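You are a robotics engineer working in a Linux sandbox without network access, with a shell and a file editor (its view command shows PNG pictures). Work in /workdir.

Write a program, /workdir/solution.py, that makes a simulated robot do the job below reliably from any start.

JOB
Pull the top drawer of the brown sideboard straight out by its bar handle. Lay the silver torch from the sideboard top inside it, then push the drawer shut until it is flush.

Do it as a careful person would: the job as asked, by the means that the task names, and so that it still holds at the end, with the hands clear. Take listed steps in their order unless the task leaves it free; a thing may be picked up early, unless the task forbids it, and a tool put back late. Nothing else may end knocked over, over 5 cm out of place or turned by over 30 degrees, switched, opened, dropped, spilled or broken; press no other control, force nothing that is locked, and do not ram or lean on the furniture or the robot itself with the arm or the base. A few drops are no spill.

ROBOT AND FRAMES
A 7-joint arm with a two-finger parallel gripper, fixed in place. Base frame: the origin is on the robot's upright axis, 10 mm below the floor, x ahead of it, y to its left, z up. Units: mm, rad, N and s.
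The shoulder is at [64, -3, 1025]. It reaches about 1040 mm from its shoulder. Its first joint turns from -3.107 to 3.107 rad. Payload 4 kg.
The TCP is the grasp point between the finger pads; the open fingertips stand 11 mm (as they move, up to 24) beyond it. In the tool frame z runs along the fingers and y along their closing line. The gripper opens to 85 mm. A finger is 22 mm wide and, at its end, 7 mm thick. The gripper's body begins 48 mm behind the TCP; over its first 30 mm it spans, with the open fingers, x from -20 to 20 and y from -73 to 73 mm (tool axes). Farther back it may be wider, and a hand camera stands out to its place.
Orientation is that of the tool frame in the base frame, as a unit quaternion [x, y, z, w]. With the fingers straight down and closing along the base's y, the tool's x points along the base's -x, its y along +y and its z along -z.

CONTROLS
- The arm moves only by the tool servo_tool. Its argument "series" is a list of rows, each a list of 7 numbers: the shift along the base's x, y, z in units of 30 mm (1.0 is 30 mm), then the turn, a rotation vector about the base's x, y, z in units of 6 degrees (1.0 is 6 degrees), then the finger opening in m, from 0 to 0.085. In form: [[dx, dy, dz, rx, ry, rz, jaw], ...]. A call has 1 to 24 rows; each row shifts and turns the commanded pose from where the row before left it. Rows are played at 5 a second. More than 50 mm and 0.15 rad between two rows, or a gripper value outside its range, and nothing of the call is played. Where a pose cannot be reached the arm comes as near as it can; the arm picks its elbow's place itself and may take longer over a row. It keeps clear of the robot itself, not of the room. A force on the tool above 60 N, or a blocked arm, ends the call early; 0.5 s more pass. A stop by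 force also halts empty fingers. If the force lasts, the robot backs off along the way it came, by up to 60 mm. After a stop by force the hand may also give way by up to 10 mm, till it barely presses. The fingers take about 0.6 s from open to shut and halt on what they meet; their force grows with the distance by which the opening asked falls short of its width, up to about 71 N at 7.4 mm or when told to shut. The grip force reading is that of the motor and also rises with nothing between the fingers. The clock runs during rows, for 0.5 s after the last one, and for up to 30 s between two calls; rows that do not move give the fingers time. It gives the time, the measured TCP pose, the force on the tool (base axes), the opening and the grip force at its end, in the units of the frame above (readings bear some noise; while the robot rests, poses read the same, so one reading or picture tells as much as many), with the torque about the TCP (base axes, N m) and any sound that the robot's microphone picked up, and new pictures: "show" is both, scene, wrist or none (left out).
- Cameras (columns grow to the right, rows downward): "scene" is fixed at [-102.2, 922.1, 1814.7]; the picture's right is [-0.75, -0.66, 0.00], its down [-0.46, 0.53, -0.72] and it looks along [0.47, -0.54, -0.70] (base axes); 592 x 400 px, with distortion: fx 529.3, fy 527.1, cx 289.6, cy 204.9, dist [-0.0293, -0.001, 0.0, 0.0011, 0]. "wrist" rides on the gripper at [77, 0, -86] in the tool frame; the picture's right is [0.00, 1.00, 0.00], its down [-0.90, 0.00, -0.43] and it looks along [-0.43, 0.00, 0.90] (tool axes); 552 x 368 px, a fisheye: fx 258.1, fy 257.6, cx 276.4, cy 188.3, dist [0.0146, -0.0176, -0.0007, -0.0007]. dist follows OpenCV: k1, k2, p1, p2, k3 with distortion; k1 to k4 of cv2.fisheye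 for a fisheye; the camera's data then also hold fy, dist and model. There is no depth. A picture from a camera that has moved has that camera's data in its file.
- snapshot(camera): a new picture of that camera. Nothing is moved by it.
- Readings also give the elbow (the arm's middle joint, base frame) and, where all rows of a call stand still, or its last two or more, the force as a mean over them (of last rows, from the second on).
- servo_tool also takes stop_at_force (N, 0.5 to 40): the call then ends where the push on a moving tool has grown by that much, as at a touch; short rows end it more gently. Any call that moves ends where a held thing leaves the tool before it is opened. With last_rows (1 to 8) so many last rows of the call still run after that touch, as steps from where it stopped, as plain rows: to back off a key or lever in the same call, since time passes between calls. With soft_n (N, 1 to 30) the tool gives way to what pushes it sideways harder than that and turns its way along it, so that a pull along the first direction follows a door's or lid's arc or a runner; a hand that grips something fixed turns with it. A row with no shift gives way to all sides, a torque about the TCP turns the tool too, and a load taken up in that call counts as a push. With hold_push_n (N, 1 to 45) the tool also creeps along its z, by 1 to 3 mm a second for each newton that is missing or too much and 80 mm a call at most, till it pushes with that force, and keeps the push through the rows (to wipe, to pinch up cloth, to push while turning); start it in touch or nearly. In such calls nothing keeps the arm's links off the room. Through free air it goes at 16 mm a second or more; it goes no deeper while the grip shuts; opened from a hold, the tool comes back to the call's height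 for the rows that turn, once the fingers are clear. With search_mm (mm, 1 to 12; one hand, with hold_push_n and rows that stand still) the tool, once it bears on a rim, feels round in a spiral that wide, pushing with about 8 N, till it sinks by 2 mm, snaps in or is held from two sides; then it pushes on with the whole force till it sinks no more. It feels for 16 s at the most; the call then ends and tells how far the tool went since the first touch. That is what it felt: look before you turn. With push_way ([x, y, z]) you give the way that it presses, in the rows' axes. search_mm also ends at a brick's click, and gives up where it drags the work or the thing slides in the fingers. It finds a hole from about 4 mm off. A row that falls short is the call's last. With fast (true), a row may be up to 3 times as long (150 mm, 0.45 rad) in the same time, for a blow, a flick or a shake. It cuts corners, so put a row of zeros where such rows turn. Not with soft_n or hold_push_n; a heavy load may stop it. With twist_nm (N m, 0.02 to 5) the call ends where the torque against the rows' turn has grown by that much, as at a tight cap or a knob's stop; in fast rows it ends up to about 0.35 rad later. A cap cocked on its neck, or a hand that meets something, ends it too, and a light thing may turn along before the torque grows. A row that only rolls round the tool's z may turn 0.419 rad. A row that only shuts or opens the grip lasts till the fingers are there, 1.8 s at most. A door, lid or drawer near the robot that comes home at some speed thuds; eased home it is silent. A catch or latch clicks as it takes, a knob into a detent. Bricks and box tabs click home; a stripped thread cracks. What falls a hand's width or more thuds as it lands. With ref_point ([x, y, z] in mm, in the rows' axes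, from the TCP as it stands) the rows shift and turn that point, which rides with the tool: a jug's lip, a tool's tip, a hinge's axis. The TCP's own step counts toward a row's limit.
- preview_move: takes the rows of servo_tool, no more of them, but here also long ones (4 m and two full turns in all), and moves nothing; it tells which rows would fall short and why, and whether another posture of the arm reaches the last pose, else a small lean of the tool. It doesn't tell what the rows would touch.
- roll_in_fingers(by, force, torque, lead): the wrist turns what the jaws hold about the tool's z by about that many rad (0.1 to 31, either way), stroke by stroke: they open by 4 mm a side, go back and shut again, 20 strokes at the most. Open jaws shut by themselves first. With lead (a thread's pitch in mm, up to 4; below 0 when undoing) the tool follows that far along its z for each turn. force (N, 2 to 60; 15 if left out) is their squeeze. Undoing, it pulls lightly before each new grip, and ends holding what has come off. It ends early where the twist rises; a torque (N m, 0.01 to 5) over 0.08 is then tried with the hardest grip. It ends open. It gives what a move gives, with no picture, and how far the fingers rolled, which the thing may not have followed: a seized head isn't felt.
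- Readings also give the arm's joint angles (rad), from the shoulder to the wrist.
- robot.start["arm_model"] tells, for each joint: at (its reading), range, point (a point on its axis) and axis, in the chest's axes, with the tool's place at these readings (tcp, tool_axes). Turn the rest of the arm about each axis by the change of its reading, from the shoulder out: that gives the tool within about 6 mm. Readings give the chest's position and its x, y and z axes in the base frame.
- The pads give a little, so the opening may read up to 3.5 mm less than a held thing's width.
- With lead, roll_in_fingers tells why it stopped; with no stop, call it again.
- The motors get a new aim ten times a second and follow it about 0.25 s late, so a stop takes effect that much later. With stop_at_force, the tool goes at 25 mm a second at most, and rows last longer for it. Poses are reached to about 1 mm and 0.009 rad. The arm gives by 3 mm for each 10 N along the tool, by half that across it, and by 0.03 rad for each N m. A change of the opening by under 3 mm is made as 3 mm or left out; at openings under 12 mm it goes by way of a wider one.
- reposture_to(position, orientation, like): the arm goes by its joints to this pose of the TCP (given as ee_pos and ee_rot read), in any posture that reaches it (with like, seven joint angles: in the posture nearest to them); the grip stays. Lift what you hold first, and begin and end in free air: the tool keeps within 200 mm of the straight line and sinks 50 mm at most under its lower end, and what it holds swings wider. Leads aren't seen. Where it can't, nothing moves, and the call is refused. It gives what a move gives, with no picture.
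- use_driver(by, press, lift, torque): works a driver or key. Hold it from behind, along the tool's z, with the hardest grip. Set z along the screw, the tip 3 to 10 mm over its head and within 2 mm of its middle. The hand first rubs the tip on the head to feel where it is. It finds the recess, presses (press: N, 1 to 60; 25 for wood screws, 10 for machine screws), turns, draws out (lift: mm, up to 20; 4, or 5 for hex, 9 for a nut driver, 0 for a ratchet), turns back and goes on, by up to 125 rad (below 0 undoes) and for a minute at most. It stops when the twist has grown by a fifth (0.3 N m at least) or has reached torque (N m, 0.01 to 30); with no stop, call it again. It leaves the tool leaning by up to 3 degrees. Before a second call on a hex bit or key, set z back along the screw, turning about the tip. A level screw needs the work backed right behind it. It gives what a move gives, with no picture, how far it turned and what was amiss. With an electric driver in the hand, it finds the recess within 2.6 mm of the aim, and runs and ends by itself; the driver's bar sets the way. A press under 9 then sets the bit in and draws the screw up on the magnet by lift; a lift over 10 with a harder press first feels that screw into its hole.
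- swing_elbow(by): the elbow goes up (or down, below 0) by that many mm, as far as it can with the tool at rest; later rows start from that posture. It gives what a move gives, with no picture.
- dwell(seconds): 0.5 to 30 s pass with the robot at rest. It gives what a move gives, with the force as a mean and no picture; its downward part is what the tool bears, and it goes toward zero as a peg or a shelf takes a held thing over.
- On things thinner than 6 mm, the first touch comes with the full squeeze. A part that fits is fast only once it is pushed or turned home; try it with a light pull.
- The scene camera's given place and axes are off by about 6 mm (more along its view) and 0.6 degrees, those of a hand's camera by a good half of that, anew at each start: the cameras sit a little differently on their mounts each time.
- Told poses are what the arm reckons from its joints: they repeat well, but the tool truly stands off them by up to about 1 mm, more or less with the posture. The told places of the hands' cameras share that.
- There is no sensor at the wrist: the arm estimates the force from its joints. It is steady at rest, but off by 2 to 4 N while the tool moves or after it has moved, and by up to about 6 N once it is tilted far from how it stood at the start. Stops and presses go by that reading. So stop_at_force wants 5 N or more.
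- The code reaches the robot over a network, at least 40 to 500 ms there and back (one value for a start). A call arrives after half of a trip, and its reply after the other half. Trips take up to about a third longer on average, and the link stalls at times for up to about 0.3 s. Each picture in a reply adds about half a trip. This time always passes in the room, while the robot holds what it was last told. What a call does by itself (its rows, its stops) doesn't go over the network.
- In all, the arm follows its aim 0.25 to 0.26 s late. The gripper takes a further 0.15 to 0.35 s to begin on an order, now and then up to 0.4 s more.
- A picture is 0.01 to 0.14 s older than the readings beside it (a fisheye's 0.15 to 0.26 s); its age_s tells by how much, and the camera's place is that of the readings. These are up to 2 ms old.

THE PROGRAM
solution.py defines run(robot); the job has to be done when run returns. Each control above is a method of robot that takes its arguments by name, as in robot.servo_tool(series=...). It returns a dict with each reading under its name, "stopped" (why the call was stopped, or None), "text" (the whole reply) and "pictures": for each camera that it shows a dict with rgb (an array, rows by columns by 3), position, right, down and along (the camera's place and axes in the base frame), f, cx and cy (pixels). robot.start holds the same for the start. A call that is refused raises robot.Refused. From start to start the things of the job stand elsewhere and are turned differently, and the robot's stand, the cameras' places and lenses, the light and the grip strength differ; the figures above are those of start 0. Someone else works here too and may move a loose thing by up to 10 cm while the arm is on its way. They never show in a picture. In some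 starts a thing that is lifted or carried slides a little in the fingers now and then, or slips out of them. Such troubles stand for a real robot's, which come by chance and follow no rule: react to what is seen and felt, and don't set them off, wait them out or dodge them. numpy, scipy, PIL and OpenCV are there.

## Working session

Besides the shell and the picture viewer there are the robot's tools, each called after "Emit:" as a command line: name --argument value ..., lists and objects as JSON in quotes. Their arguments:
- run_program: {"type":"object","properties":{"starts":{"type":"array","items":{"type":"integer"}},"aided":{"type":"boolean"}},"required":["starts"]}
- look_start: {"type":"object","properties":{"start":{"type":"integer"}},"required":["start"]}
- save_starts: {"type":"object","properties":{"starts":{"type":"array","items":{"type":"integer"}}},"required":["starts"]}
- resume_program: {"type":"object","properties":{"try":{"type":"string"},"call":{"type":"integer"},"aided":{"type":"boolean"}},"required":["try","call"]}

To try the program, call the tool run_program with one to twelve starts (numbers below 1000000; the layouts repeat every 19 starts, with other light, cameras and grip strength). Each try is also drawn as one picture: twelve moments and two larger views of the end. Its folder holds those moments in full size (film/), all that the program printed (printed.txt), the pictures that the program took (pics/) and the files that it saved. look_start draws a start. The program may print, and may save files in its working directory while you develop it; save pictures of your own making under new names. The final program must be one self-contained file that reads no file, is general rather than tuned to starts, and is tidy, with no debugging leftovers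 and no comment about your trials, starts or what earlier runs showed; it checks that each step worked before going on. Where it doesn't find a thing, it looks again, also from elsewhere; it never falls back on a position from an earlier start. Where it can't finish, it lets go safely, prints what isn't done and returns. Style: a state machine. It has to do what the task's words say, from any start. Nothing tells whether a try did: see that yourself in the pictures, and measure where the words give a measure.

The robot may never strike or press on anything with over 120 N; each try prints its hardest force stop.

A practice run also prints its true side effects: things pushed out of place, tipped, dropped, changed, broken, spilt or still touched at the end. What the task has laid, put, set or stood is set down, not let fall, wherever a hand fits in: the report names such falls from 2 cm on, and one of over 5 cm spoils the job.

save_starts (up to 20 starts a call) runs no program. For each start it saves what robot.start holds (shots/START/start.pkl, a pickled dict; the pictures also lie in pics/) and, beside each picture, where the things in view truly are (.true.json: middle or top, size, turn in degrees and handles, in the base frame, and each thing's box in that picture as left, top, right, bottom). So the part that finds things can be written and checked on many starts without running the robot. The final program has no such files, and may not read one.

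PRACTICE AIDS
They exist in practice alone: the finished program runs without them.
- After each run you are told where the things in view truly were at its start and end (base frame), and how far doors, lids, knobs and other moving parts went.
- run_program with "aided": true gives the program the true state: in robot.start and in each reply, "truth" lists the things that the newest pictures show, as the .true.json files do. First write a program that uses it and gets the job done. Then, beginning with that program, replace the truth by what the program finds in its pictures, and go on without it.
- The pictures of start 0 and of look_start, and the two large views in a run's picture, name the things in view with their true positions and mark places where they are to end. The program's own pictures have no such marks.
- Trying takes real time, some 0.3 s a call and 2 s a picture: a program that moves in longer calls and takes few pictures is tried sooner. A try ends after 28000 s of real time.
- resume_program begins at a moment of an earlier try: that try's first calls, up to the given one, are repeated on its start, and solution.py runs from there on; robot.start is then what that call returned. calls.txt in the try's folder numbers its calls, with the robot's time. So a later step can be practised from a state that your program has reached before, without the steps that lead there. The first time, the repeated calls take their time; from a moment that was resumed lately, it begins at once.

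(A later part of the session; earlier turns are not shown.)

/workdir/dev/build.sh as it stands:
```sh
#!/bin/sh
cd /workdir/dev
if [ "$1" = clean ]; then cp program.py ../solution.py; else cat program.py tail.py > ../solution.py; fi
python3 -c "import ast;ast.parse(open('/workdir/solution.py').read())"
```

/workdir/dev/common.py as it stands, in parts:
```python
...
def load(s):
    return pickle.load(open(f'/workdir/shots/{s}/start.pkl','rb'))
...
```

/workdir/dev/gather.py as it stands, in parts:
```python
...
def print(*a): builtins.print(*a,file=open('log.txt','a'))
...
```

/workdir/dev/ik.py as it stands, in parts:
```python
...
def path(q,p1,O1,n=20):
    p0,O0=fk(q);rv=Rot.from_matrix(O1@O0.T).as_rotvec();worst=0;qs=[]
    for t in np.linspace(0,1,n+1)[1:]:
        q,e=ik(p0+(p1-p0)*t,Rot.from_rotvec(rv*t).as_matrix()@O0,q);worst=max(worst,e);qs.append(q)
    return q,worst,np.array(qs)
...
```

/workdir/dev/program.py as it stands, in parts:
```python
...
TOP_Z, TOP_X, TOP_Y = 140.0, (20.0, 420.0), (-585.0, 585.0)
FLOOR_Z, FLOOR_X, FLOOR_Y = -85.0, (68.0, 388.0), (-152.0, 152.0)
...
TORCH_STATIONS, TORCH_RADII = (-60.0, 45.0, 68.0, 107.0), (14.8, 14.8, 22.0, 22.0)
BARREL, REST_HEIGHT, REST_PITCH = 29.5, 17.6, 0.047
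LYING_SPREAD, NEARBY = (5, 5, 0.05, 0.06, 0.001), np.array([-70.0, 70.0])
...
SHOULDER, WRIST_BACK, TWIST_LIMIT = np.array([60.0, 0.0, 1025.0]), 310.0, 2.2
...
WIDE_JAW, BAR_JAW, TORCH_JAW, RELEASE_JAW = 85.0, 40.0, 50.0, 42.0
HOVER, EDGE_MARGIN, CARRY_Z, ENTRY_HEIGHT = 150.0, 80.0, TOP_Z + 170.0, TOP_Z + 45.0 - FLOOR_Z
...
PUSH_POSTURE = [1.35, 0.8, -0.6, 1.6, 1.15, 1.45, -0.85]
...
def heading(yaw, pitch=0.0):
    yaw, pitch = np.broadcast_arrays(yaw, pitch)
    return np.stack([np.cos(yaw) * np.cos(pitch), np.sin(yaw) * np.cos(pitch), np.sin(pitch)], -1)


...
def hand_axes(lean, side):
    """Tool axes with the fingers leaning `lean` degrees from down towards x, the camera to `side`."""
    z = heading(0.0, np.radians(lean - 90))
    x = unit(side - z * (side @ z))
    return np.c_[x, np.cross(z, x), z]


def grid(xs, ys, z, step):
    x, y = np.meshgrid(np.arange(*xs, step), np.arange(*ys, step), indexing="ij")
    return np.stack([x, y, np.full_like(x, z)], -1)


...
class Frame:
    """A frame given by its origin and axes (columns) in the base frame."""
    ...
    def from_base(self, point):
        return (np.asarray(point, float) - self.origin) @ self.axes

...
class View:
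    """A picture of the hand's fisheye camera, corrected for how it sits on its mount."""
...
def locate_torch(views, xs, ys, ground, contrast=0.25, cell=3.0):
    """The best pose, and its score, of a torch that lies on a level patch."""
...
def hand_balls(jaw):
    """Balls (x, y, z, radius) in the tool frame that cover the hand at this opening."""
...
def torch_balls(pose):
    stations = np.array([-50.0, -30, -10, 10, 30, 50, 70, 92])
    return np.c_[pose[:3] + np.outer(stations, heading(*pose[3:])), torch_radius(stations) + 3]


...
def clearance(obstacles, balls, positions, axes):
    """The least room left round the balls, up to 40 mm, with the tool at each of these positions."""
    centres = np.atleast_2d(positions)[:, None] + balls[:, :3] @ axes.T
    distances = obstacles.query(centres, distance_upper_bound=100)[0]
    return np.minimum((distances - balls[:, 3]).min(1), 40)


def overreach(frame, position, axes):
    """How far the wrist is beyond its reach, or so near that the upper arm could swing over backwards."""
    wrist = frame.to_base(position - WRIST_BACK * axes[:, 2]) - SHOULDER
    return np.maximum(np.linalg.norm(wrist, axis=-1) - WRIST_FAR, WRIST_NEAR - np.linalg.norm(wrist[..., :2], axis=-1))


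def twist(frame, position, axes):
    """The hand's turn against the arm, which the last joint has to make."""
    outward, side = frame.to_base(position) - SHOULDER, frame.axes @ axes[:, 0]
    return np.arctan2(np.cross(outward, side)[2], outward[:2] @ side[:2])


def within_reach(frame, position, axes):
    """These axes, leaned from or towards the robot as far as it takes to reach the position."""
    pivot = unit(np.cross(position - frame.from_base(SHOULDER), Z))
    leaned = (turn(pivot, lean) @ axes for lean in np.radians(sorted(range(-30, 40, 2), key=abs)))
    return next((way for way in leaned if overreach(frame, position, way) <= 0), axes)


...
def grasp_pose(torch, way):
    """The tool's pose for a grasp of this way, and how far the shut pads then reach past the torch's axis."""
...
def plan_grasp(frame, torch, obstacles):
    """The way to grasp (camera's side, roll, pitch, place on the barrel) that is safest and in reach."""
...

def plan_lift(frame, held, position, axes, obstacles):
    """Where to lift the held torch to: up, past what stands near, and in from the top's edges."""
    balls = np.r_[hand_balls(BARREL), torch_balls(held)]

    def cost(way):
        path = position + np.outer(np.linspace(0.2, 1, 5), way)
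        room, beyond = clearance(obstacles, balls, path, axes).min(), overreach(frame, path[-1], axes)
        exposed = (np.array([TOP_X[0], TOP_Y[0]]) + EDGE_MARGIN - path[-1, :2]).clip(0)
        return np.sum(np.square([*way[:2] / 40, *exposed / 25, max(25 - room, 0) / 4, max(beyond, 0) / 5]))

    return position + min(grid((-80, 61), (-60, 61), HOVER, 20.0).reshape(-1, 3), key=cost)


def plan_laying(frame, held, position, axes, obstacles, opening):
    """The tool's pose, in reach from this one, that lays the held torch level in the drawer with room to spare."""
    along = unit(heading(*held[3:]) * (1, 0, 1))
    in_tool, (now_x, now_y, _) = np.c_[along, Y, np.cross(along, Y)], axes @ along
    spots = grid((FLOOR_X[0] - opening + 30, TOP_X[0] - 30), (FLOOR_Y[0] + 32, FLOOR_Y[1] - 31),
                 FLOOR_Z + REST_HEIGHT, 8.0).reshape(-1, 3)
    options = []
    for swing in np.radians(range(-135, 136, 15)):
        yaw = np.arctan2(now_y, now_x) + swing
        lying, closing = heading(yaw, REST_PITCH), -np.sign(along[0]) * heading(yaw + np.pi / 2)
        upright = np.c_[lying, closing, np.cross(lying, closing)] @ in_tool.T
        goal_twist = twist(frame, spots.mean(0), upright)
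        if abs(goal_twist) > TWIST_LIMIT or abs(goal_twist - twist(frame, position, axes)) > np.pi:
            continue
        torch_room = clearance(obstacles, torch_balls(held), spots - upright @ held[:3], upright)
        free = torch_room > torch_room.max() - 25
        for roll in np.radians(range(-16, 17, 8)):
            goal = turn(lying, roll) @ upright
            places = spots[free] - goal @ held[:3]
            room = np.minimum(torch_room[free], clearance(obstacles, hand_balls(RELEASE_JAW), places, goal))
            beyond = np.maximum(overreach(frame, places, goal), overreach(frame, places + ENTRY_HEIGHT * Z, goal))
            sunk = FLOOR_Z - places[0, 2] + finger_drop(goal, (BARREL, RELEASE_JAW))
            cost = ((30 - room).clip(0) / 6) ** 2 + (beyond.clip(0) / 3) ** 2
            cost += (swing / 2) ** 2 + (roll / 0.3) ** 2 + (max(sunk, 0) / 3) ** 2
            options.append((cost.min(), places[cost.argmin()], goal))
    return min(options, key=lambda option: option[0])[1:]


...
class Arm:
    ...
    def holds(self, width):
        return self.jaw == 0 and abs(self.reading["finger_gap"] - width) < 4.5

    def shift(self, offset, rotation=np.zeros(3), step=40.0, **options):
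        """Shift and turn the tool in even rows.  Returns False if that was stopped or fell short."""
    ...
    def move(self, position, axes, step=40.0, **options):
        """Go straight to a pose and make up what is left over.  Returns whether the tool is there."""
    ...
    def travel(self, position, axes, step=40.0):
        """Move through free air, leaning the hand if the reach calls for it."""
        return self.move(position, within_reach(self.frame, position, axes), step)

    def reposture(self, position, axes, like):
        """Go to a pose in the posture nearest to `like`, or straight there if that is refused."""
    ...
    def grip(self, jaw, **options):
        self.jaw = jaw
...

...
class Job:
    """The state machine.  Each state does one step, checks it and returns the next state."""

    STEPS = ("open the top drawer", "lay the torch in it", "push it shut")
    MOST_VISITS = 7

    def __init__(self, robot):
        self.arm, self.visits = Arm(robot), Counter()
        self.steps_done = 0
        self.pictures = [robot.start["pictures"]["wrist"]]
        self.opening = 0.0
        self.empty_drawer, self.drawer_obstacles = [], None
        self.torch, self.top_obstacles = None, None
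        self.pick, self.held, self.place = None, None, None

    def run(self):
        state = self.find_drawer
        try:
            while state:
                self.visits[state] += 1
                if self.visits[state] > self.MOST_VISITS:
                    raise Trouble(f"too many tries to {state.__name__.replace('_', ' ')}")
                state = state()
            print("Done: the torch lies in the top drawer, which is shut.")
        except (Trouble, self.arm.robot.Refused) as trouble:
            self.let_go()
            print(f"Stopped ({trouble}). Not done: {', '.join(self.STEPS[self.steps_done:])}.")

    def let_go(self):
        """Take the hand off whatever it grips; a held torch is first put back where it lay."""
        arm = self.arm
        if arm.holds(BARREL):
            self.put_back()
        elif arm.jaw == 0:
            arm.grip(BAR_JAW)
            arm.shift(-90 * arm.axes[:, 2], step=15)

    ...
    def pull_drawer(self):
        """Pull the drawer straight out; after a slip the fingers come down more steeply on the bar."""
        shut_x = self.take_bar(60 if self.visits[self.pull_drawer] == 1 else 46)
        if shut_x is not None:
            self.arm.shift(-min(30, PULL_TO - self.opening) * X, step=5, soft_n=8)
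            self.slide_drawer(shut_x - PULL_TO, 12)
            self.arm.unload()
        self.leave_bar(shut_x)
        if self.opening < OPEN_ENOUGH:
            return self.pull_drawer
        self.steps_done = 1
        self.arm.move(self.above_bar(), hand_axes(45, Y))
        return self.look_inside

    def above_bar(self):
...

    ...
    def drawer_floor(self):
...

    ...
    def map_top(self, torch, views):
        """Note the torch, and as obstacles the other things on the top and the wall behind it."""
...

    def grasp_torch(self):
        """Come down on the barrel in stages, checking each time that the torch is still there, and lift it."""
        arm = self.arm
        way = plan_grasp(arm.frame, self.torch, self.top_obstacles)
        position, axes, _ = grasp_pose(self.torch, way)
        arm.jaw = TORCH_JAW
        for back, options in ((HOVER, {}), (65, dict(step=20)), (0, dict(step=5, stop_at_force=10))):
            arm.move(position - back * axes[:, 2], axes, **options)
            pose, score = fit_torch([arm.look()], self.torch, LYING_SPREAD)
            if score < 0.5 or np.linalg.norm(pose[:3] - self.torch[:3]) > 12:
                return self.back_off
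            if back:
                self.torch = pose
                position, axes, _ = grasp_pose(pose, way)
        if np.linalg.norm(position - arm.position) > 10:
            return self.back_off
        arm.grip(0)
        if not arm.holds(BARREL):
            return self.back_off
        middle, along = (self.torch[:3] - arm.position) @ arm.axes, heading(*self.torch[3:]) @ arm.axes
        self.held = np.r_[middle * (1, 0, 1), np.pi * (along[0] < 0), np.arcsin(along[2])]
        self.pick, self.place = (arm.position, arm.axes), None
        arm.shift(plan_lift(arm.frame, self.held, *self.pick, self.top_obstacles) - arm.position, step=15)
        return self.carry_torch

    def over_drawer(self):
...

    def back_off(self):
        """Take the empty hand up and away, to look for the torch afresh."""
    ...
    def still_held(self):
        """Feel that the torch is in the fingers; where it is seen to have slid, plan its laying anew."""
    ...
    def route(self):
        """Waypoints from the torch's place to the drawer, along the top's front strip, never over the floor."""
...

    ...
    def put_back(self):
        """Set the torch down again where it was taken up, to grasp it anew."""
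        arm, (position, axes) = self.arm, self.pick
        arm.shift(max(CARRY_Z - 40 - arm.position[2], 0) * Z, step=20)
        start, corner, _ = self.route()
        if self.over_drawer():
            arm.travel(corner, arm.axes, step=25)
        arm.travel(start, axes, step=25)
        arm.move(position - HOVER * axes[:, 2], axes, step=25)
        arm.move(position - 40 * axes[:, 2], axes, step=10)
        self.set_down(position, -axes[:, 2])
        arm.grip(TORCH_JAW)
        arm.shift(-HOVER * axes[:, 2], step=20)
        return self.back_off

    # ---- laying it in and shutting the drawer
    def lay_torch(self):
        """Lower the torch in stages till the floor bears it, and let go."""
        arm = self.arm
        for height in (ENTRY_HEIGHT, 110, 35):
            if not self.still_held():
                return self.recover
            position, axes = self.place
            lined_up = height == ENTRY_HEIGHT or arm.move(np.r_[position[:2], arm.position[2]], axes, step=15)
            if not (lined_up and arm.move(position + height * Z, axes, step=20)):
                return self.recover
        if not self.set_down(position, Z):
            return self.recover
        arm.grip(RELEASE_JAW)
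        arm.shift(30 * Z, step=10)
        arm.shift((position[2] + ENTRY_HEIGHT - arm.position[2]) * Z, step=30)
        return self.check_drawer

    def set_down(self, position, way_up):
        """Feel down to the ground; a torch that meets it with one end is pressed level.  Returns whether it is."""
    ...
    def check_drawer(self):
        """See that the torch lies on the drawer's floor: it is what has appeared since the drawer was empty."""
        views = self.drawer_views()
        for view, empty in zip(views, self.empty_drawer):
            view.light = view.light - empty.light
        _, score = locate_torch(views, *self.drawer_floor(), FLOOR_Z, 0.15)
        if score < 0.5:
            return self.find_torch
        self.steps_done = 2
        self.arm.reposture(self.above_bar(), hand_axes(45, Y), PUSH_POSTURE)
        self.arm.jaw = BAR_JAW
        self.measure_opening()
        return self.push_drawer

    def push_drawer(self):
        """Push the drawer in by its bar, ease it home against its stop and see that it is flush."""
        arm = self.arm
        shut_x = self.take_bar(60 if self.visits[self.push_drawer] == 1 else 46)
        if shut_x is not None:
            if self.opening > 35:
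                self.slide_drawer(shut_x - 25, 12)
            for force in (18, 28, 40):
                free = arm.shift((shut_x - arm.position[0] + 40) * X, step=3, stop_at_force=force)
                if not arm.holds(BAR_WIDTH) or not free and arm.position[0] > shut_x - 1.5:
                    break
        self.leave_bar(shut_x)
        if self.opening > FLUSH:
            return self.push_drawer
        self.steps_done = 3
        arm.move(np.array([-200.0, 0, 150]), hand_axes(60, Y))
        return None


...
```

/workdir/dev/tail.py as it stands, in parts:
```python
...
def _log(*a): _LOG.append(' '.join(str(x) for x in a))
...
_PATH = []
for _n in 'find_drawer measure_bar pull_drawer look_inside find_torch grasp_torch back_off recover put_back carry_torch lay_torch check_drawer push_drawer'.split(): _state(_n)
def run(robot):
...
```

View /workdir/runs/024_start3004/probe.png

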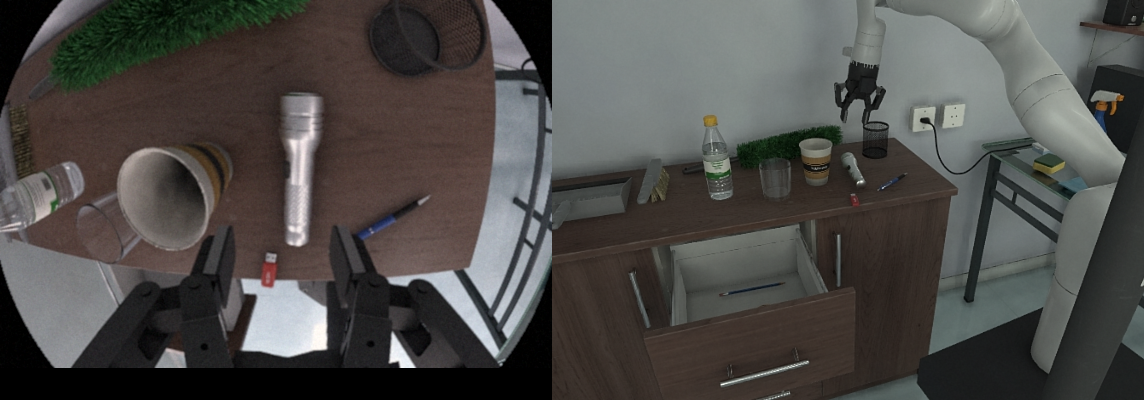

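```bash
cd /workdir/dev && cp program.py program_v3.py && python3 - <<'EOF'
s=open('program.py').read()
def rep(a,b):
    global s
    assert s.count(a)==1,(s.count(a),a); s=s.replace(a,b)

# ---- lift over bare top
rep('''    """Where to lift the held torch to: up, past what stands near, and in from the top's edges."""
    balls = np.r_[hand_balls(BARREL), torch_balls(held)]
''','''    """Where to lift the held torch to: up, past what stands near, over bare top and in from its edges."""
    balls, surround = np.r_[hand_balls(BARREL), torch_balls(held)], torch_balls(held) + (0, 0, 0, 25)
''')
rep('''        exposed = (np.array([TOP_X[0], TOP_Y[0]]) + EDGE_MARGIN - path[-1, :2]).clip(0)
        return np.sum(np.square([*way[:2] / 40, *exposed / 25, max(25 - room, 0) / 4, max(beyond, 0) / 5]))
''','''        exposed = (np.array([TOP_X[0], TOP_Y[0]]) + EDGE_MARGIN - path[-1, :2]).clip(0)
        crowded = 40 - clearance(obstacles, surround, position + np.outer((0.6, 1), way * (1, 1, 0)), axes)
        return np.sum(np.square([
            *way[:2] / 50, *exposed / 15, *crowded / 15, max(25 - room, 0) / 4, max(beyond, 0) / 35]))
''')
rep('''    return position + min(grid((-80, 61), (-60, 61), HOVER, 20.0).reshape(-1, 3), key=cost)''',
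    '''    return position + min(grid((-80, 61), (-70, 71), HOVER, 10.0).reshape(-1, 3), key=cost)''')

# ---- laying from within the drawer: no swing
rep('''    for swing in np.radians(range(-135, 136, 15)):
''','''    for swing in np.radians(range(-135, 136, 15) if position[2] > TOP_Z else [0]):
''')
rep('''        if abs(goal_twist) > TWIST_LIMIT or abs(goal_twist - twist(frame, position, axes)) > np.pi:
''','''        if swing and (abs(goal_twist) > TWIST_LIMIT or abs(goal_twist - twist(frame, position, axes)) > np.pi):
''')

# ---- bookkeeping
rep('''    STEPS = ("open the top drawer", "lay the torch in it", "push it shut")
''','''    STEPS = OPEN, LAY, SHUT = "open the top drawer", "lay the torch in it", "push it shut"
''')
rep('''        self.steps_done = 0
''','''        self.done, self.set_by_hand = set(), False
''')
rep('''                state = state()
            print("Done: the torch lies in the top drawer, which is shut.")
        except (Trouble, self.arm.robot.Refused) as trouble:
            self.let_go()
            print(f"Stopped ({trouble}). Not done: {', '.join(self.STEPS[self.steps_done:])}.")
''','''                state = state()
        except (Trouble, self.arm.robot.Refused) as trouble:
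            print(f"Stopped: {trouble}.")
            self.let_go()
        left = [step for step in self.STEPS if step not in self.done]
        print(f"Not done: {', '.join(left)}." if left else "Done: the torch is laid in the top drawer, which is shut.")
''')
rep('self.steps_done = 1','self.done.add(self.OPEN)')
rep('self.steps_done = 3','self.done.add(self.SHUT)')

# ---- grasp
rep('''        if np.linalg.norm(position - arm.position) > 10:
            return self.back_off
        arm.grip(0)
        if not arm.holds(BARREL):
            return self.back_off
        middle, along = (self.torch[:3] - arm.position) @ arm.axes, heading(*self.torch[3:]) @ arm.axes
        self.held = np.r_[middle * (1, 0, 1), np.pi * (along[0] < 0), np.arcsin(along[2])]
        self.pick, self.place = (arm.position, arm.axes), None
        arm.shift(plan_lift(arm.frame, self.held, *self.pick, self.top_obstacles) - arm.position, step=15)
        return self.carry_torch
''','''        if not self.close_on_torch(position):
            return self.back_off
        arm.travel(plan_lift(arm.frame, self.held, *self.pick, self.top_obstacles), arm.axes, step=15)
        return self.carry_torch

    def close_on_torch(self, position):
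        """If the tool has come to this position, grip the barrel and note how it is held.  Returns whether it is."""
        arm = self.arm
        if np.linalg.norm(position - arm.position) <= 10:
            arm.grip(0)
        if not arm.holds(BARREL):
            return False
        middle, along = (self.torch[:3] - arm.position) @ arm.axes, heading(*self.torch[3:]) @ arm.axes
        self.held = np.r_[middle * (1, 0, 1), np.pi * (along[0] < 0), np.arcsin(along[2])]
        self.pick, self.place = (arm.position, arm.axes), None
        return True
''')
rep('''        arm.shift(max(CARRY_Z - 40 - arm.position[2], 0) * Z, step=20)
        start, corner, _ = self.route()
        if self.over_drawer():
            arm.travel(corner, arm.axes, step=25)
        arm.travel(start, axes, step=25)
        arm.move(position - HOVER * axes[:, 2], axes, step=25)
        arm.move(position - 40 * axes[:, 2], axes, step=10)
        self.set_down(position, -axes[:, 2])
        arm.grip(TORCH_JAW)
        arm.shift(-HOVER * axes[:, 2], step=20)
        return self.back_off
''','''        from_top = position[2] > TOP_Z
        if from_top:
            arm.shift(max(CARRY_Z - 40 - arm.position[2], 0) * Z, step=20)
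            start, corner, _ = self.route()
            if self.over_drawer():
                arm.travel(corner, arm.axes, step=25)
            arm.travel(start, axes, step=25)
            arm.move(position - HOVER * axes[:, 2], axes, step=25)
        arm.move(position - 40 * axes[:, 2], axes, step=10)
        self.set_by_hand = self.set_down(position, -axes[:, 2]) and not from_top
        arm.grip(TORCH_JAW)
        arm.shift(-40 * axes[:, 2], step=10)
        return self.back_off
''')
rep('''            self.put_back()
        elif''','''            self.put_back()
            self.back_off()
        elif''')
rep('''        for height in (ENTRY_HEIGHT, 110, 35):
            if not self.still_held():
''','''        for height in (ENTRY_HEIGHT, 110, 35):
            if arm.position[2] < FLOOR_Z + height:
                continue
            if not self.still_held():
''')
rep('''        if not self.set_down(position, Z):
            return self.recover
        arm.grip(RELEASE_JAW)
''','''        self.set_by_hand = self.set_down(position, Z)
        if not self.set_by_hand:
            return self.recover
        arm.grip(RELEASE_JAW)
''')
rep('''        _, score = locate_torch(views, *self.drawer_floor(), FLOOR_Z, 0.15)
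        if score < 0.5:
            return self.find_torch
        self.steps_done = 2
        self.arm.reposture(self.above_bar(), hand_axes(45, Y), PUSH_POSTURE)
''','''        self.torch, score = locate_torch(views, np.subtract(FLOOR_X, self.opening), FLOOR_Y, FLOOR_Z, 0.15)
        if score < 0.5:
            return self.find_torch
        if not self.set_by_hand:
            return self.retake_torch
        self.done.add(self.LAY)
        return self.face_bar

    def retake_torch(self):
        """Take up a torch that has fallen into the drawer, to lay it by hand on a free part of the floor."""
        arm = self.arm
        position, axes, _ = grasp_pose(self.torch, plan_grasp(arm.frame, self.torch, self.drawer_obstacles))
        above = position - 40 * axes[:, 2]
        room = clearance(self.drawer_obstacles, hand_balls(TORCH_JAW), [position, above], axes).min()
        if room < 1 or self.visits[self.retake_torch] > 3:
            print("The torch lies in the drawer where it fell: the fingers can't get round it.")
            return self.face_bar
        arm.jaw = TORCH_JAW
        if arm.travel(above + (ENTRY_HEIGHT - 20) * Z, axes) and arm.move(above, axes, step=20):
            arm.move(position, axes, step=5, stop_at_force=10)
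        if not self.close_on_torch(position):
            return self.back_off
        return self.lay_torch if arm.move(above + 10 * Z, axes, step=10) else self.recover

    def face_bar(self):
        """Come round to the drawer's front and see where its bar stands."""
        self.arm.reposture(self.above_bar(), hand_axes(45, Y), PUSH_POSTURE)
''')
open('program.py','w').write(s)
t=open('tail.py').read()
t=t.replace("check_drawer push_drawer","check_drawer retake_torch face_bar push_drawer")
open('tail.py','w').write(t)
EOF
awk 'length>120 {print FNR": "length}' program.py
cat > t15.py <<'EOF'
# offline: old and new lift on recorded views, drawn over the obstacle map
import sys,glob,pickle,time,numpy as np,cv2
import program as P, program_v3 as O
np.set_printoptions(precision=0,suppress=True)
tiles=[]
for d in sorted(glob.glob('/workdir/runs/019*')+glob.glob('/workdir/runs/020*')):
    R=pickle.load(open(d+'/rec.pkl','rb'))
    i=next(k for k,r in enumerate(R) if r['state']=='carry_torch')
    j=max(k for k in range(i) if R[k]['state']=='find_torch')
    r=R[i];fr=P.Frame(r['origin'],r['axes'])
    views=[P.View(q['pictures']['wrist'],q['mount'],fr,q['finger_gap']) for q in R[j-2:j+1]]
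    job=P.Job.__new__(P.Job);job.map_top(r['torch'],views)
    g=R[i-1];pos=fr.from_base(g['ee_pos']);ax=fr.axes.T@P.Rotation.from_quat(g['ee_rot']).as_matrix()
    t=time.process_time();new=P.plan_lift(fr,r['held'],pos,ax,job.top_obstacles);t=time.process_time()-t
    old=O.plan_lift(fr,r['held'],pos,ax,job.top_obstacles)
    tb=P.torch_balls(r['held'])+(0,0,0,40)
    bare=lambda e:P.clearance(job.top_obstacles,tb,np.r_[e[:2],pos[2]],ax)[0]+40
    lean=np.degrees(np.arccos(np.clip(P.within_reach(fr,new,ax)[:,2]@ax[:,2],-1,1)))
    print(d[-9:],'old',(old-pos)[:2],round(bare(old)),'new',(new-pos)[:2],round(bare(new)),'lean',round(lean),'beyond',round(float(P.overreach(fr,new,P.within_reach(fr,new,ax)))),f'{t:.2f}s')
    im=np.full((450,500,3),255,np.uint8);px=lambda p:(int(-p[1]-110),int(440-p[0]))
    cv2.rectangle(im,px((20,-585)),px((420,0)),(0,0,0))
    for p in job.top_obstacles.data[job.top_obstacles.data[:,2]<P.TOP_Z+1]: cv2.circle(im,px(p),2,(90,90,90),-1)
    for e,c in((pos,(0,0,0)),(old,(0,0,255)),(new,(0,160,0))):
        for b in P.torch_balls(r['held']): cv2.circle(im,px(e+ax@b[:3]),int(b[3]-3),c,2)
    cv2.putText(im,d[-4:],(5,40),0,0.9,(255,0,0),2);tiles.append(cv2.resize(im,None,fx=.5,fy=.5,interpolation=cv2.INTER_AREA))
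cv2.imwrite('/workdir/pics/lift_plans.png',np.vstack([np.hstack(tiles[k:k+5]) for k in range(0,20,5)]))
EOF
mkdir -p ../pics; python3 t15.py
```

```text
start1014 old [20.  0.] 6 new [-10.  10.] 36 lean 0 beyond -109 0.16s
start2000 old [-40.  20.] 30 new [-40.  10.] 38 lean 0 beyond -37 0.16s
start2001 old [-20.   0.] 2 new [ 10. -10.] 32 lean 4 beyond -2 0.27s
start2002 old [40.  0.] -13 new [-10.  20.] 36 lean 0 beyond -113 0.15s
start2003 old [-20.   0.] 4 new [  0. -20.] 29 lean 6 beyond -9 0.29s
start2004 old [-20. -20.] 17 new [-20. -30.] 26 lean 2 beyond -10 0.21s
start2005 old [-20.  20.] 42 new [-10.  40.] 44 lean 2 beyond -5 0.15s
start2006 old [-20.   0.] 30 new [  0. -30.] 44 lean 2 beyond -5 0.15s
start2007 old [40. 20.] -15 new [-10.   0.] 33 lean 0 beyond -52 0.15s
start2008 old [-20.   0.] 32 new [-10.   0.] 40 lean 0 beyond -18 0.20s
start2009 old [  0. -20.] 17 new [ 40. -20.] 49 lean 8 beyond -6 0.17s
start2010 old [0. 0.] 17 new [ 10. -20.] 29 lean 2 beyond -9 0.15s
start2011 old [-20. -20.] -7 new [-10.   0.] 14 lean 2 beyond -5 0.21s
start2012 old [-20. -20.] 17 new [ 10. -20.] 32 lean 4 beyond -4 0.17s
start2013 old [0. 0.] 16 new [ 10. -20.] 30 lean 0 beyond -16 0.15s
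start2014 old [-20. -20.] 15 new [-20. -40.] 21 lean 2 beyond -10 0.15s
start2015 old [-40.   0.] 9 new [  0. -10.] 41 lean 6 beyond -3 0.20s
start2016 old [-20. -20.] 17 new [ 20. -20.] 30 lean 6 beyond -6 0.13s
start2017 old [-20.  20.] 15 new [10. 40.] 50 lean 4 beyond -5 0.14s
start2018 old [-40.   0.] 22 new [-30. -40.] 40 lean 0 beyond -33 0.12s
```

View /workdir/pics/lift_plans.png

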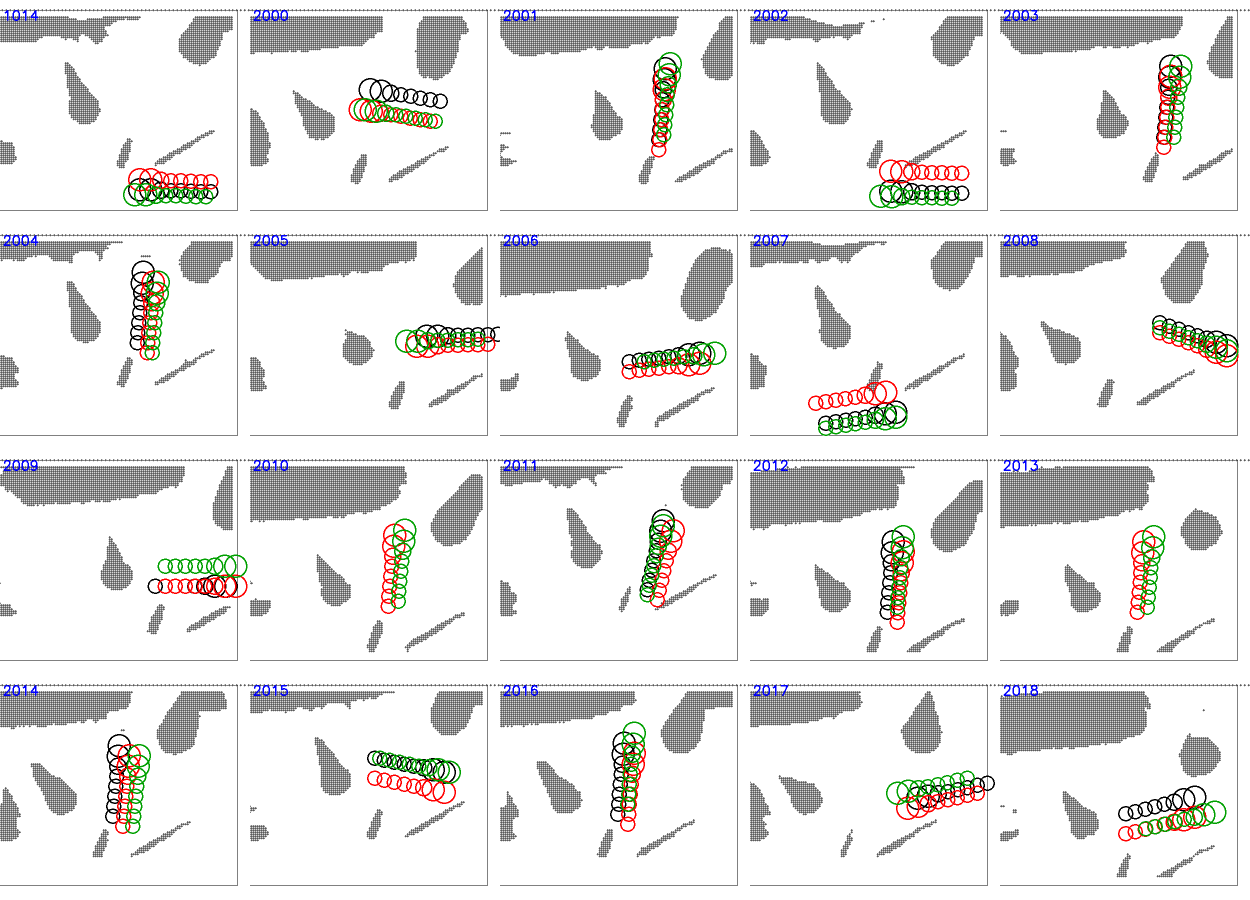

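```bash
cd /workdir/dev && python3 - <<'EOF'
s=open('program.py').read()
i=s.index('def plan_lift(');j=s.index('def plan_laying(')
s=s[:i]+'''def plan_lift(frame, held, position, axes, obstacles):
    """Where to lift the held torch to: past what stands near, and over top where a fall would do least harm."""
    balls, along = np.r_[hand_balls(BARREL), torch_balls(held)], axes @ heading(*held[3:])
    skids = np.array([side * np.cross(Z, along) - back * along for side in (-35, 0, 35) for back in (15, 45)])

    def cost(way):
        path = position + np.outer(np.linspace(0.2, 1, 5), way)
        room, beyond = clearance(obstacles, balls, path, axes).min(), overreach(frame, path[-1], axes)
        landings = position + np.concatenate([share * (way + skids) * (1, 1, 0) for share in (0.4, 0.7, 1)])
        knocks = (0.5 - clearance(obstacles, torch_balls(held), landings, axes) / 20).clip(0, 1)
        inside = (landings + axes @ held[:3] + BALANCE * along)[:, :2] - (TOP_X[0], TOP_Y[0])
        falls = (1 - inside.min(1) / 35).clip(0)
        effort = np.square([*way[:2] / 50, max(25 - room, 0) / 4, max(beyond, 0) / 50]).sum()
        return effort + 25 * knocks.mean() + 75 * falls.mean()

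    return position + min(grid((-80, 71), (-70, 91), HOVER, 10.0).reshape(-1, 3), key=cost)


'''+s[j:]
a='BARREL, REST_HEIGHT, REST_PITCH = 29.5, 17.6, 0.047'
assert a in s; s=s.replace(a,'BARREL, BALANCE, REST_HEIGHT, REST_PITCH = 29.5, 25.0, 17.6, 0.047')
open('program.py','w').write(s)
EOF
python3 t15.py
```

```text
start1014 old [20.  0.] 6 new [30. 30.] -5 lean 0 beyond -92 0.25s
start2000 old [-40.  20.] 30 new [-20.  40.] 23 lean 0 beyond -17 0.29s
start2001 old [-20.   0.] 2 new [30.  0.] 11 lean 8 beyond -5 0.49s
start2002 old [40.  0.] -13 new [ 40. -40.] -12 lean 0 beyond -86 0.25s
start2003 old [-20.   0.] 4 new [20.  0.] 14 lean 8 beyond -2 0.52s
start2004 old [-20. -20.] 17 new [ 10. -20.] 2 lean 6 beyond -3 0.39s
start2005 old [-20.  20.] 42 new [ 0. 30.] 43 lean 4 beyond -5 0.26s
start2006 old [-20.   0.] 30 new [  0. -20.] 44 lean 2 beyond -5 0.28s
start2007 old [40. 20.] -15 new [40. 70.] -6 lean 4 beyond -7 0.28s
start2008 old [-20.   0.] 32 new [-20. -20.] 39 lean 0 beyond -27 0.33s
start2009 old [  0. -20.] 17 new [ 30. -30.] 47 lean 6 beyond -4 0.27s
start2010 old [0. 0.] 17 new [20.  0.] 20 lean 4 beyond -9 0.28s
start2011 old [-20. -20.] -7 new [30.  0.] -10 lean 10 beyond -11 0.32s
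start2012 old [-20. -20.] 17 new [30.  0.] 13 lean 8 beyond -5 0.29s
start2013 old [0. 0.] 16 new [ 30. -10.] 13 lean 2 beyond -7 0.27s
start2014 old [-20. -20.] 15 new [ 10. -20.] 3 lean 6 beyond -2 0.26s
start2015 old [-40.   0.] 9 new [  0. -30.] 36 lean 6 beyond -5 0.34s
start2016 old [-20. -20.] 17 new [30.  0.] 13 lean 8 beyond -5 0.23s
start2017 old [-20.  20.] 15 new [10. 30.] 46 lean 4 beyond -5 0.23s
start2018 old [-40.   0.] 22 new [-20. -20.] 40 lean 0 beyond -22 0.28s
```

View /workdir/pics/lift_plans.png

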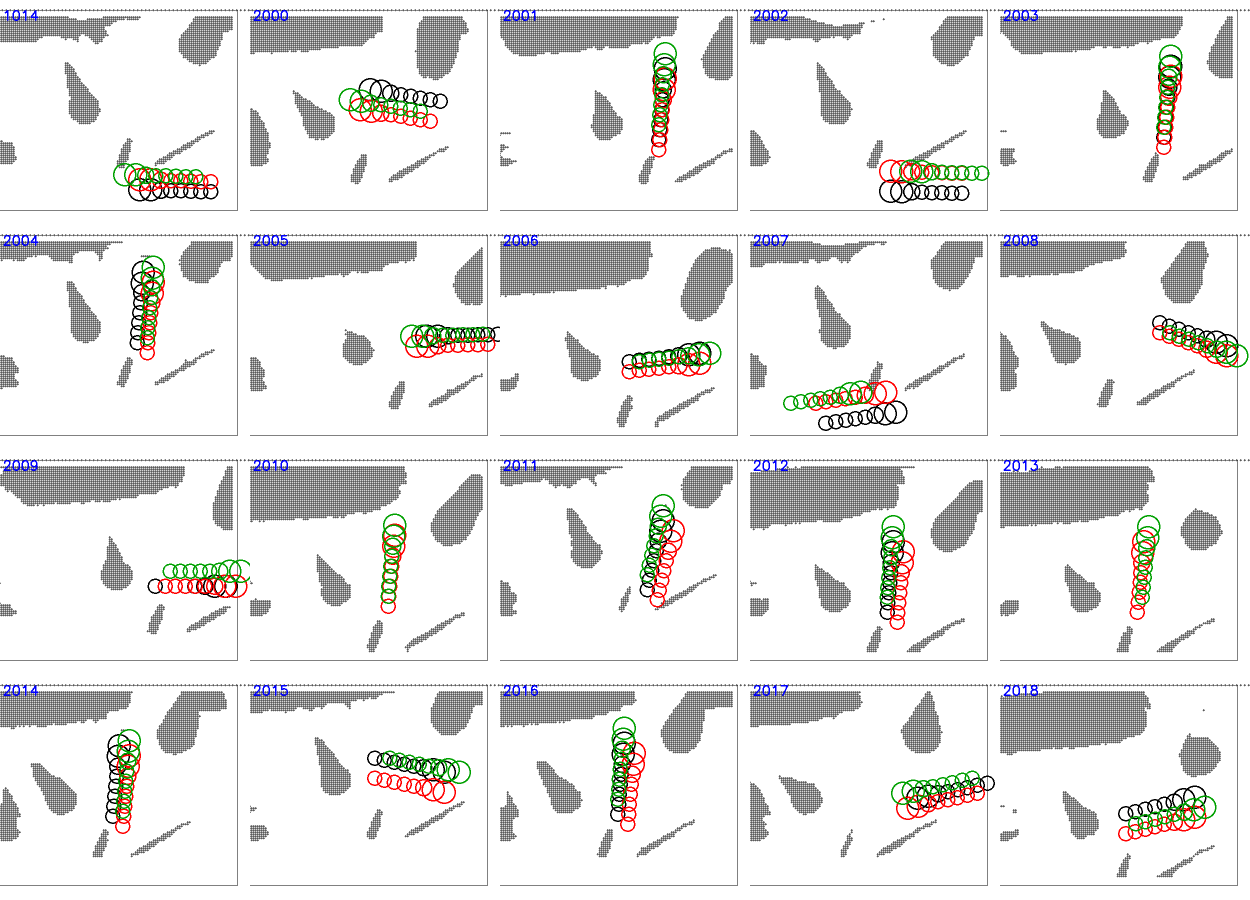

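```bash
cd /workdir/dev && cat > hook_drop.py <<'EOF'
_held = Job.still_held; _dropped = set()
def _drop_once(self):
    where = 'drawer' if self.over_drawer() else 'top'
    if where not in _dropped and (where == 'top' or self.arm.position[2] < 260) and self.arm.holds(BARREL):
        _dropped.add(where); _log('FORCED DROP', where); self.arm.grip(45); self.arm.grip(0)
    return _held(self)
Job.still_held = _drop_once
EOF
./build.sh && cat hook_drop.py >> ../solution.py
```

```text
(no output)
```

Emit:
run_program --starts '[3002,3003,3004,3005,3006,3009]'

```text
start 3002: the program ran to its end; ended at 211 s after 119 calls; force stops 0; side effects: torch was dropped, not set down; torch was let fall 26 cm into its place; picture: runs/027_start3002/film.png
truly, at the start (base frame, mm): top sideboard drawer middle [790.0, 440.0, 640.0], slid to 0.0 (shut 0.0, open 308.0); torch middle [841.0, 97.0, 832.0], turned -7.0 degrees; usb stick middle [712.0, 131.0, 814.0], turned -22.0 degrees; paper cup middle [805.0, 208.0, 866.0], turned -92.0 degrees; tumbler middle [758.0, 321.0, 856.0], turned -92.0 degrees; pen middle [718.0, 11.0, 815.0], turned -62.0 degrees; lid middle [813.0, 460.0, 1020.0], turned -92.0 degrees
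truly, at the end (base frame, mm): top sideboard drawer middle [790.0, 440.0, 640.0], slid to 0.0 (shut 0.0, open 308.0); tumbler middle [758.0, 321.0, 856.0], turned -92.0 degrees; water bottle middle [813.0, 460.0, 916.0], turned -92.0 degrees; usb stick middle [712.0, 131.0, 814.0], turned -22.0 degrees; lid middle [813.0, 460.0, 1020.0], turned -92.0 degrees
truly, parts that move: top sideboard drawer slides from 0 (shut) to 308 (open) mm: 0 at the start, 0 to 294 on the way, 0 at the end; middle sideboard drawer slides from 0 (shut) to 308 (open) mm: 0 at the start, 0 to 0 on the way, 0 at the end; right sideboard door turns from 0 (shut) to 108 (open) degrees: 0 at the start, 0 to 0 on the way, 0 at the end; left sideboard door turns from 0 (shut) to 108 (open) degrees: 0 at the start, 0 to 0 on the way, 0 at the end
The torch slipped out of the fingers over the top.
The torch slipped out of the fingers over the drawer.
The torch slipped out of the fingers over the drawer.
Done: the torch is laid in the top drawer, which is shut.
fi_d me_b pu_d lo_i fi_t gr_t ca_t rer ba_o fi_t gr_t ca_t la_t rer ba_o ch_d re_t rer ba_o ch_d re_t la_t ch_d fa_b pu_d

start 3003: the program ran to its end; ended at 263 s after 139 calls; force stops 0; side effects: torch was dropped, not set down; torch was let fall 24 cm into its place; picture: runs/027_start3003/film.png
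truly, at the start (base frame, mm): top sideboard drawer middle [725.0, 574.0, 623.0], slid to 0.0 (shut 0.0, open 308.0); torch middle [861.0, 156.0, 814.0], turned -94.0 degrees
truly, at the end (base frame, mm): top sideboard drawer middle [725.0, 574.0, 623.0], slid to 0.0 (shut 0.0, open 308.0); tumbler middle [711.0, 451.0, 838.0], turned -84.0 degrees; water bottle middle [745.0, 596.0, 898.0], turned -84.0 degrees; lid middle [745.0, 596.0, 1002.0], turned -84.0 degrees
truly, parts that move: top sideboard drawer slides from 0 (shut) to 308 (open) mm: 0 at the start, 0 to 293.4 on the way, 0 at the end; middle sideboard drawer slides from 0 (shut) to 308 (open) mm: 0 at the start, 0 to 0 on the way, 0 at the end; left sideboard door turns from 0 (shut) to 108 (open) degrees: 0 at the start, 0 to 0 on the way, 0 at the end
The torch slipped out of the fingers over the top.
The torch slipped out of the fingers over the top.
The torch slipped out of the fingers over the drawer.
Done: the torch is laid in the top drawer, which is shut.
fi_d me_b pu_d lo_i fi_t gr_t ba_o fi_t gr_t ca_t rer ba_o fi_t gr_t ca_t rer ba_o fi_t gr_t ca_t la_t rer ba_o ch_d re_t la_t ch_d fa_b pu_d

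start 3004: the program ran to its end; ended at 221 s after 127 calls; force stops 0; side effects: torch was dropped, not set down; torch was let fall 26 cm into its place; picture: runs/027_start3004/film.png
truly, at the start (base frame, mm): top sideboard drawer middle [784.0, 393.0, 623.0], slid to 0.0 (shut 0.0, open 308.0); torch middle [803.0, 35.0, 815.0], turned -12.0 degrees; pen middle [673.0, -40.0, 797.0], turned -67.0 degrees; usb stick middle [678.0, 81.0, 797.0], turned -27.0 degrees
truly, at the end (base frame, mm): top sideboard drawer middle [784.0, 393.0, 623.0], slid to 0.0 (shut 0.0, open 308.0); tumbler middle [742.0, 277.0, 838.0], turned -97.0 degrees; water bottle middle [808.0, 410.0, 899.0], turned -97.0 degrees; usb stick middle [678.0, 81.0, 797.0], turned -27.0 degrees; lid middle [808.0, 410.0, 1002.0], turned -97.0 degrees
truly, parts that move: top sideboard drawer slides from 0 (shut) to 308 (open) mm: 0 at the start, 0 to 295.5 on the way, 0 at the end; middle sideboard drawer slides from 0 (shut) to 308 (open) mm: 0 at the start, 0 to 0 on the way, 0 at the end; right sideboard door turns from 0 (shut) to 108 (open) degrees: 0 at the start, 0 to 0 on the way, 0 at the end; left sideboard door turns from 0 (shut) to 108 (open) degrees: 0 at the start, 0 to 0 on the way, 0 at the end
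The torch slipped out of the fingers over the top.
The torch slipped out of the fingers over the top.
The torch slipped out of the fingers over the drawer.
Done: the torch is laid in the top drawer, which is shut.
fi_d me_b pu_d lo_i fi_t gr_t ca_t rer ba_o fi_t gr_t ca_t rer ba_o fi_t gr_t ca_t la_t rer ba_o ch_d re_t la_t ch_d fa_b pu_d

start 3005: the program ran to its end; ended at 192 s after 107 calls; force stops 0; side effects: torch was dropped, not set down; torch was let fall 25 cm into its place; picture: runs/027_start3005/film.png
truly, at the start (base frame, mm): top sideboard drawer middle [749.0, 499.0, 639.0], slid to 0.0 (shut 0.0, open 308.0); torch middle [792.0, -11.0, 831.0], turned 102.0 degrees
truly, at the end (base frame, mm): top sideboard drawer middle [749.0, 499.0, 639.0], slid to -0.0 (shut 0.0, open 308.0); tumbler middle [723.0, 379.0, 854.0], turned -89.0 degrees; water bottle middle [770.0, 519.0, 915.0], turned -89.0 degrees; usb stick middle [685.0, 195.0, 817.0], turned -19.0 degrees; lid middle [770.0, 519.0, 1018.0], turned -89.0 degrees
truly, parts that move: top sideboard drawer slides from 0 (shut) to 308 (open) mm: 0 at the start, 0 to 294.9 on the way, -0 at the end; middle sideboard drawer slides from 0 (shut) to 308 (open) mm: 0 at the start, 0 to 0 on the way, 0 at the end; left sideboard door turns from 0 (shut) to 108 (open) degrees: 0 at the start, 0 to 0 on the way, 0 at the end
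The torch slipped out of the fingers over the top.
The torch slipped out of the fingers over the drawer.
Done: the torch is laid in the top drawer, which is shut.
fi_d me_b pu_d lo_i fi_t gr_t ca_t rer ba_o fi_t gr_t ca_t la_t rer ba_o ch_d re_t la_t ch_d fa_b pu_d

start 3006: the program ran to its end; ended at 190 s after 108 calls; force stops 0; side effects: torch was dropped, not set down; torch was let fall 27 cm into its place; picture: runs/027_start3006/film.png
truly, at the start (base frame, mm): top sideboard drawer middle [801.0, 427.0, 632.0], slid to 0.0 (shut 0.0, open 308.0); torch middle [772.0, -7.0, 824.0], turned -81.0 degrees
truly, at the end (base frame, mm): top sideboard drawer middle [801.0, 427.0, 632.0], slid to -0.0 (shut 0.0, open 308.0); tumbler middle [763.0, 309.0, 847.0], turned -94.0 degrees; water bottle middle [824.0, 445.0, 908.0], turned -94.0 degrees; usb stick middle [657.0, 77.0, 806.0], turned -24.0 degrees; lid middle [824.0, 445.0, 1011.0], turned -94.0 degrees; paper cup middle [753.0, 149.0, 858.0], turned -94.0 degrees
truly, parts that move: top sideboard drawer slides from 0 (shut) to 308 (open) mm: 0 at the start, 0 to 294 on the way, -0 at the end; middle sideboard drawer slides from 0 (shut) to 308 (open) mm: 0 at the start, 0 to 0 on the way, 0 at the end; right sideboard door turns from 0 (shut) to 108 (open) degrees: 0 at the start, 0 to 0 on the way, 0 at the end; left sideboard door turns from 0 (shut) to 108 (open) degrees: 0 at the start, 0 to 0 on the way, 0 at the end
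The torch slipped out of the fingers over the top.
The torch slipped out of the fingers over the drawer.
Done: the torch is laid in the top drawer, which is shut.
fi_d me_b pu_d lo_i fi_t gr_t ca_t rer ba_o fi_t gr_t ca_t la_t rer ba_o ch_d re_t la_t ch_d fa_b pu_d

start 3009: the program ran to its end; ended at 233 s after 111 calls; force stops 0; side effects: torch was dropped, not set down; torch was let fall 23 cm into its place; picture: runs/027_start3009/film.png
truly, at the start (base frame, mm): top sideboard drawer middle [641.0, 601.0, 638.0], slid to 0.0 (shut 0.0, open 308.0); torch middle [574.0, 132.0, 830.0], turned 94.0 degrees; pen middle [663.0, 121.0, 812.0], turned -54.0 degrees; usb stick middle [640.0, 239.0, 812.0], turned -14.0 degrees; paper cup middle [721.0, 328.0, 864.0], turned -84.0 degrees
truly, at the end (base frame, mm): top sideboard drawer middle [641.0, 601.0, 638.0], slid to 0.0 (shut 0.0, open 308.0); tumbler middle [625.0, 479.0, 853.0], turned -84.0 degrees; water bottle middle [660.0, 623.0, 914.0], turned -84.0 degrees; lid middle [660.0, 623.0, 1017.0], turned -84.0 degrees
truly, parts that move: top sideboard drawer slides from 0 (shut) to 308 (open) mm: 0 at the start, 0 to 295 on the way, 0 at the end; middle sideboard drawer slides from 0 (shut) to 308 (open) mm: 0 at the start, 0 to 0 on the way, 0 at the end; right sideboard door turns from 0 (shut) to 108 (open) degrees: 0 at the start, 0 to 0 on the way, 0 at the end; left sideboard door turns from 0 (shut) to 108 (open) degrees: 0 at the start, 0 to 0 on the way, 0 at the end
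The torch slipped out of the fingers over the top.
The torch slipped out of the fingers over the drawer.
Done: the torch is laid in the top drawer, which is shut.
fi_d me_b pu_d lo_i fi_t gr_t ca_t rer ba_o fi_t gr_t ca_t la_t rer ba_o ch_d re_t la_t ch_d fa_b pu_d
```

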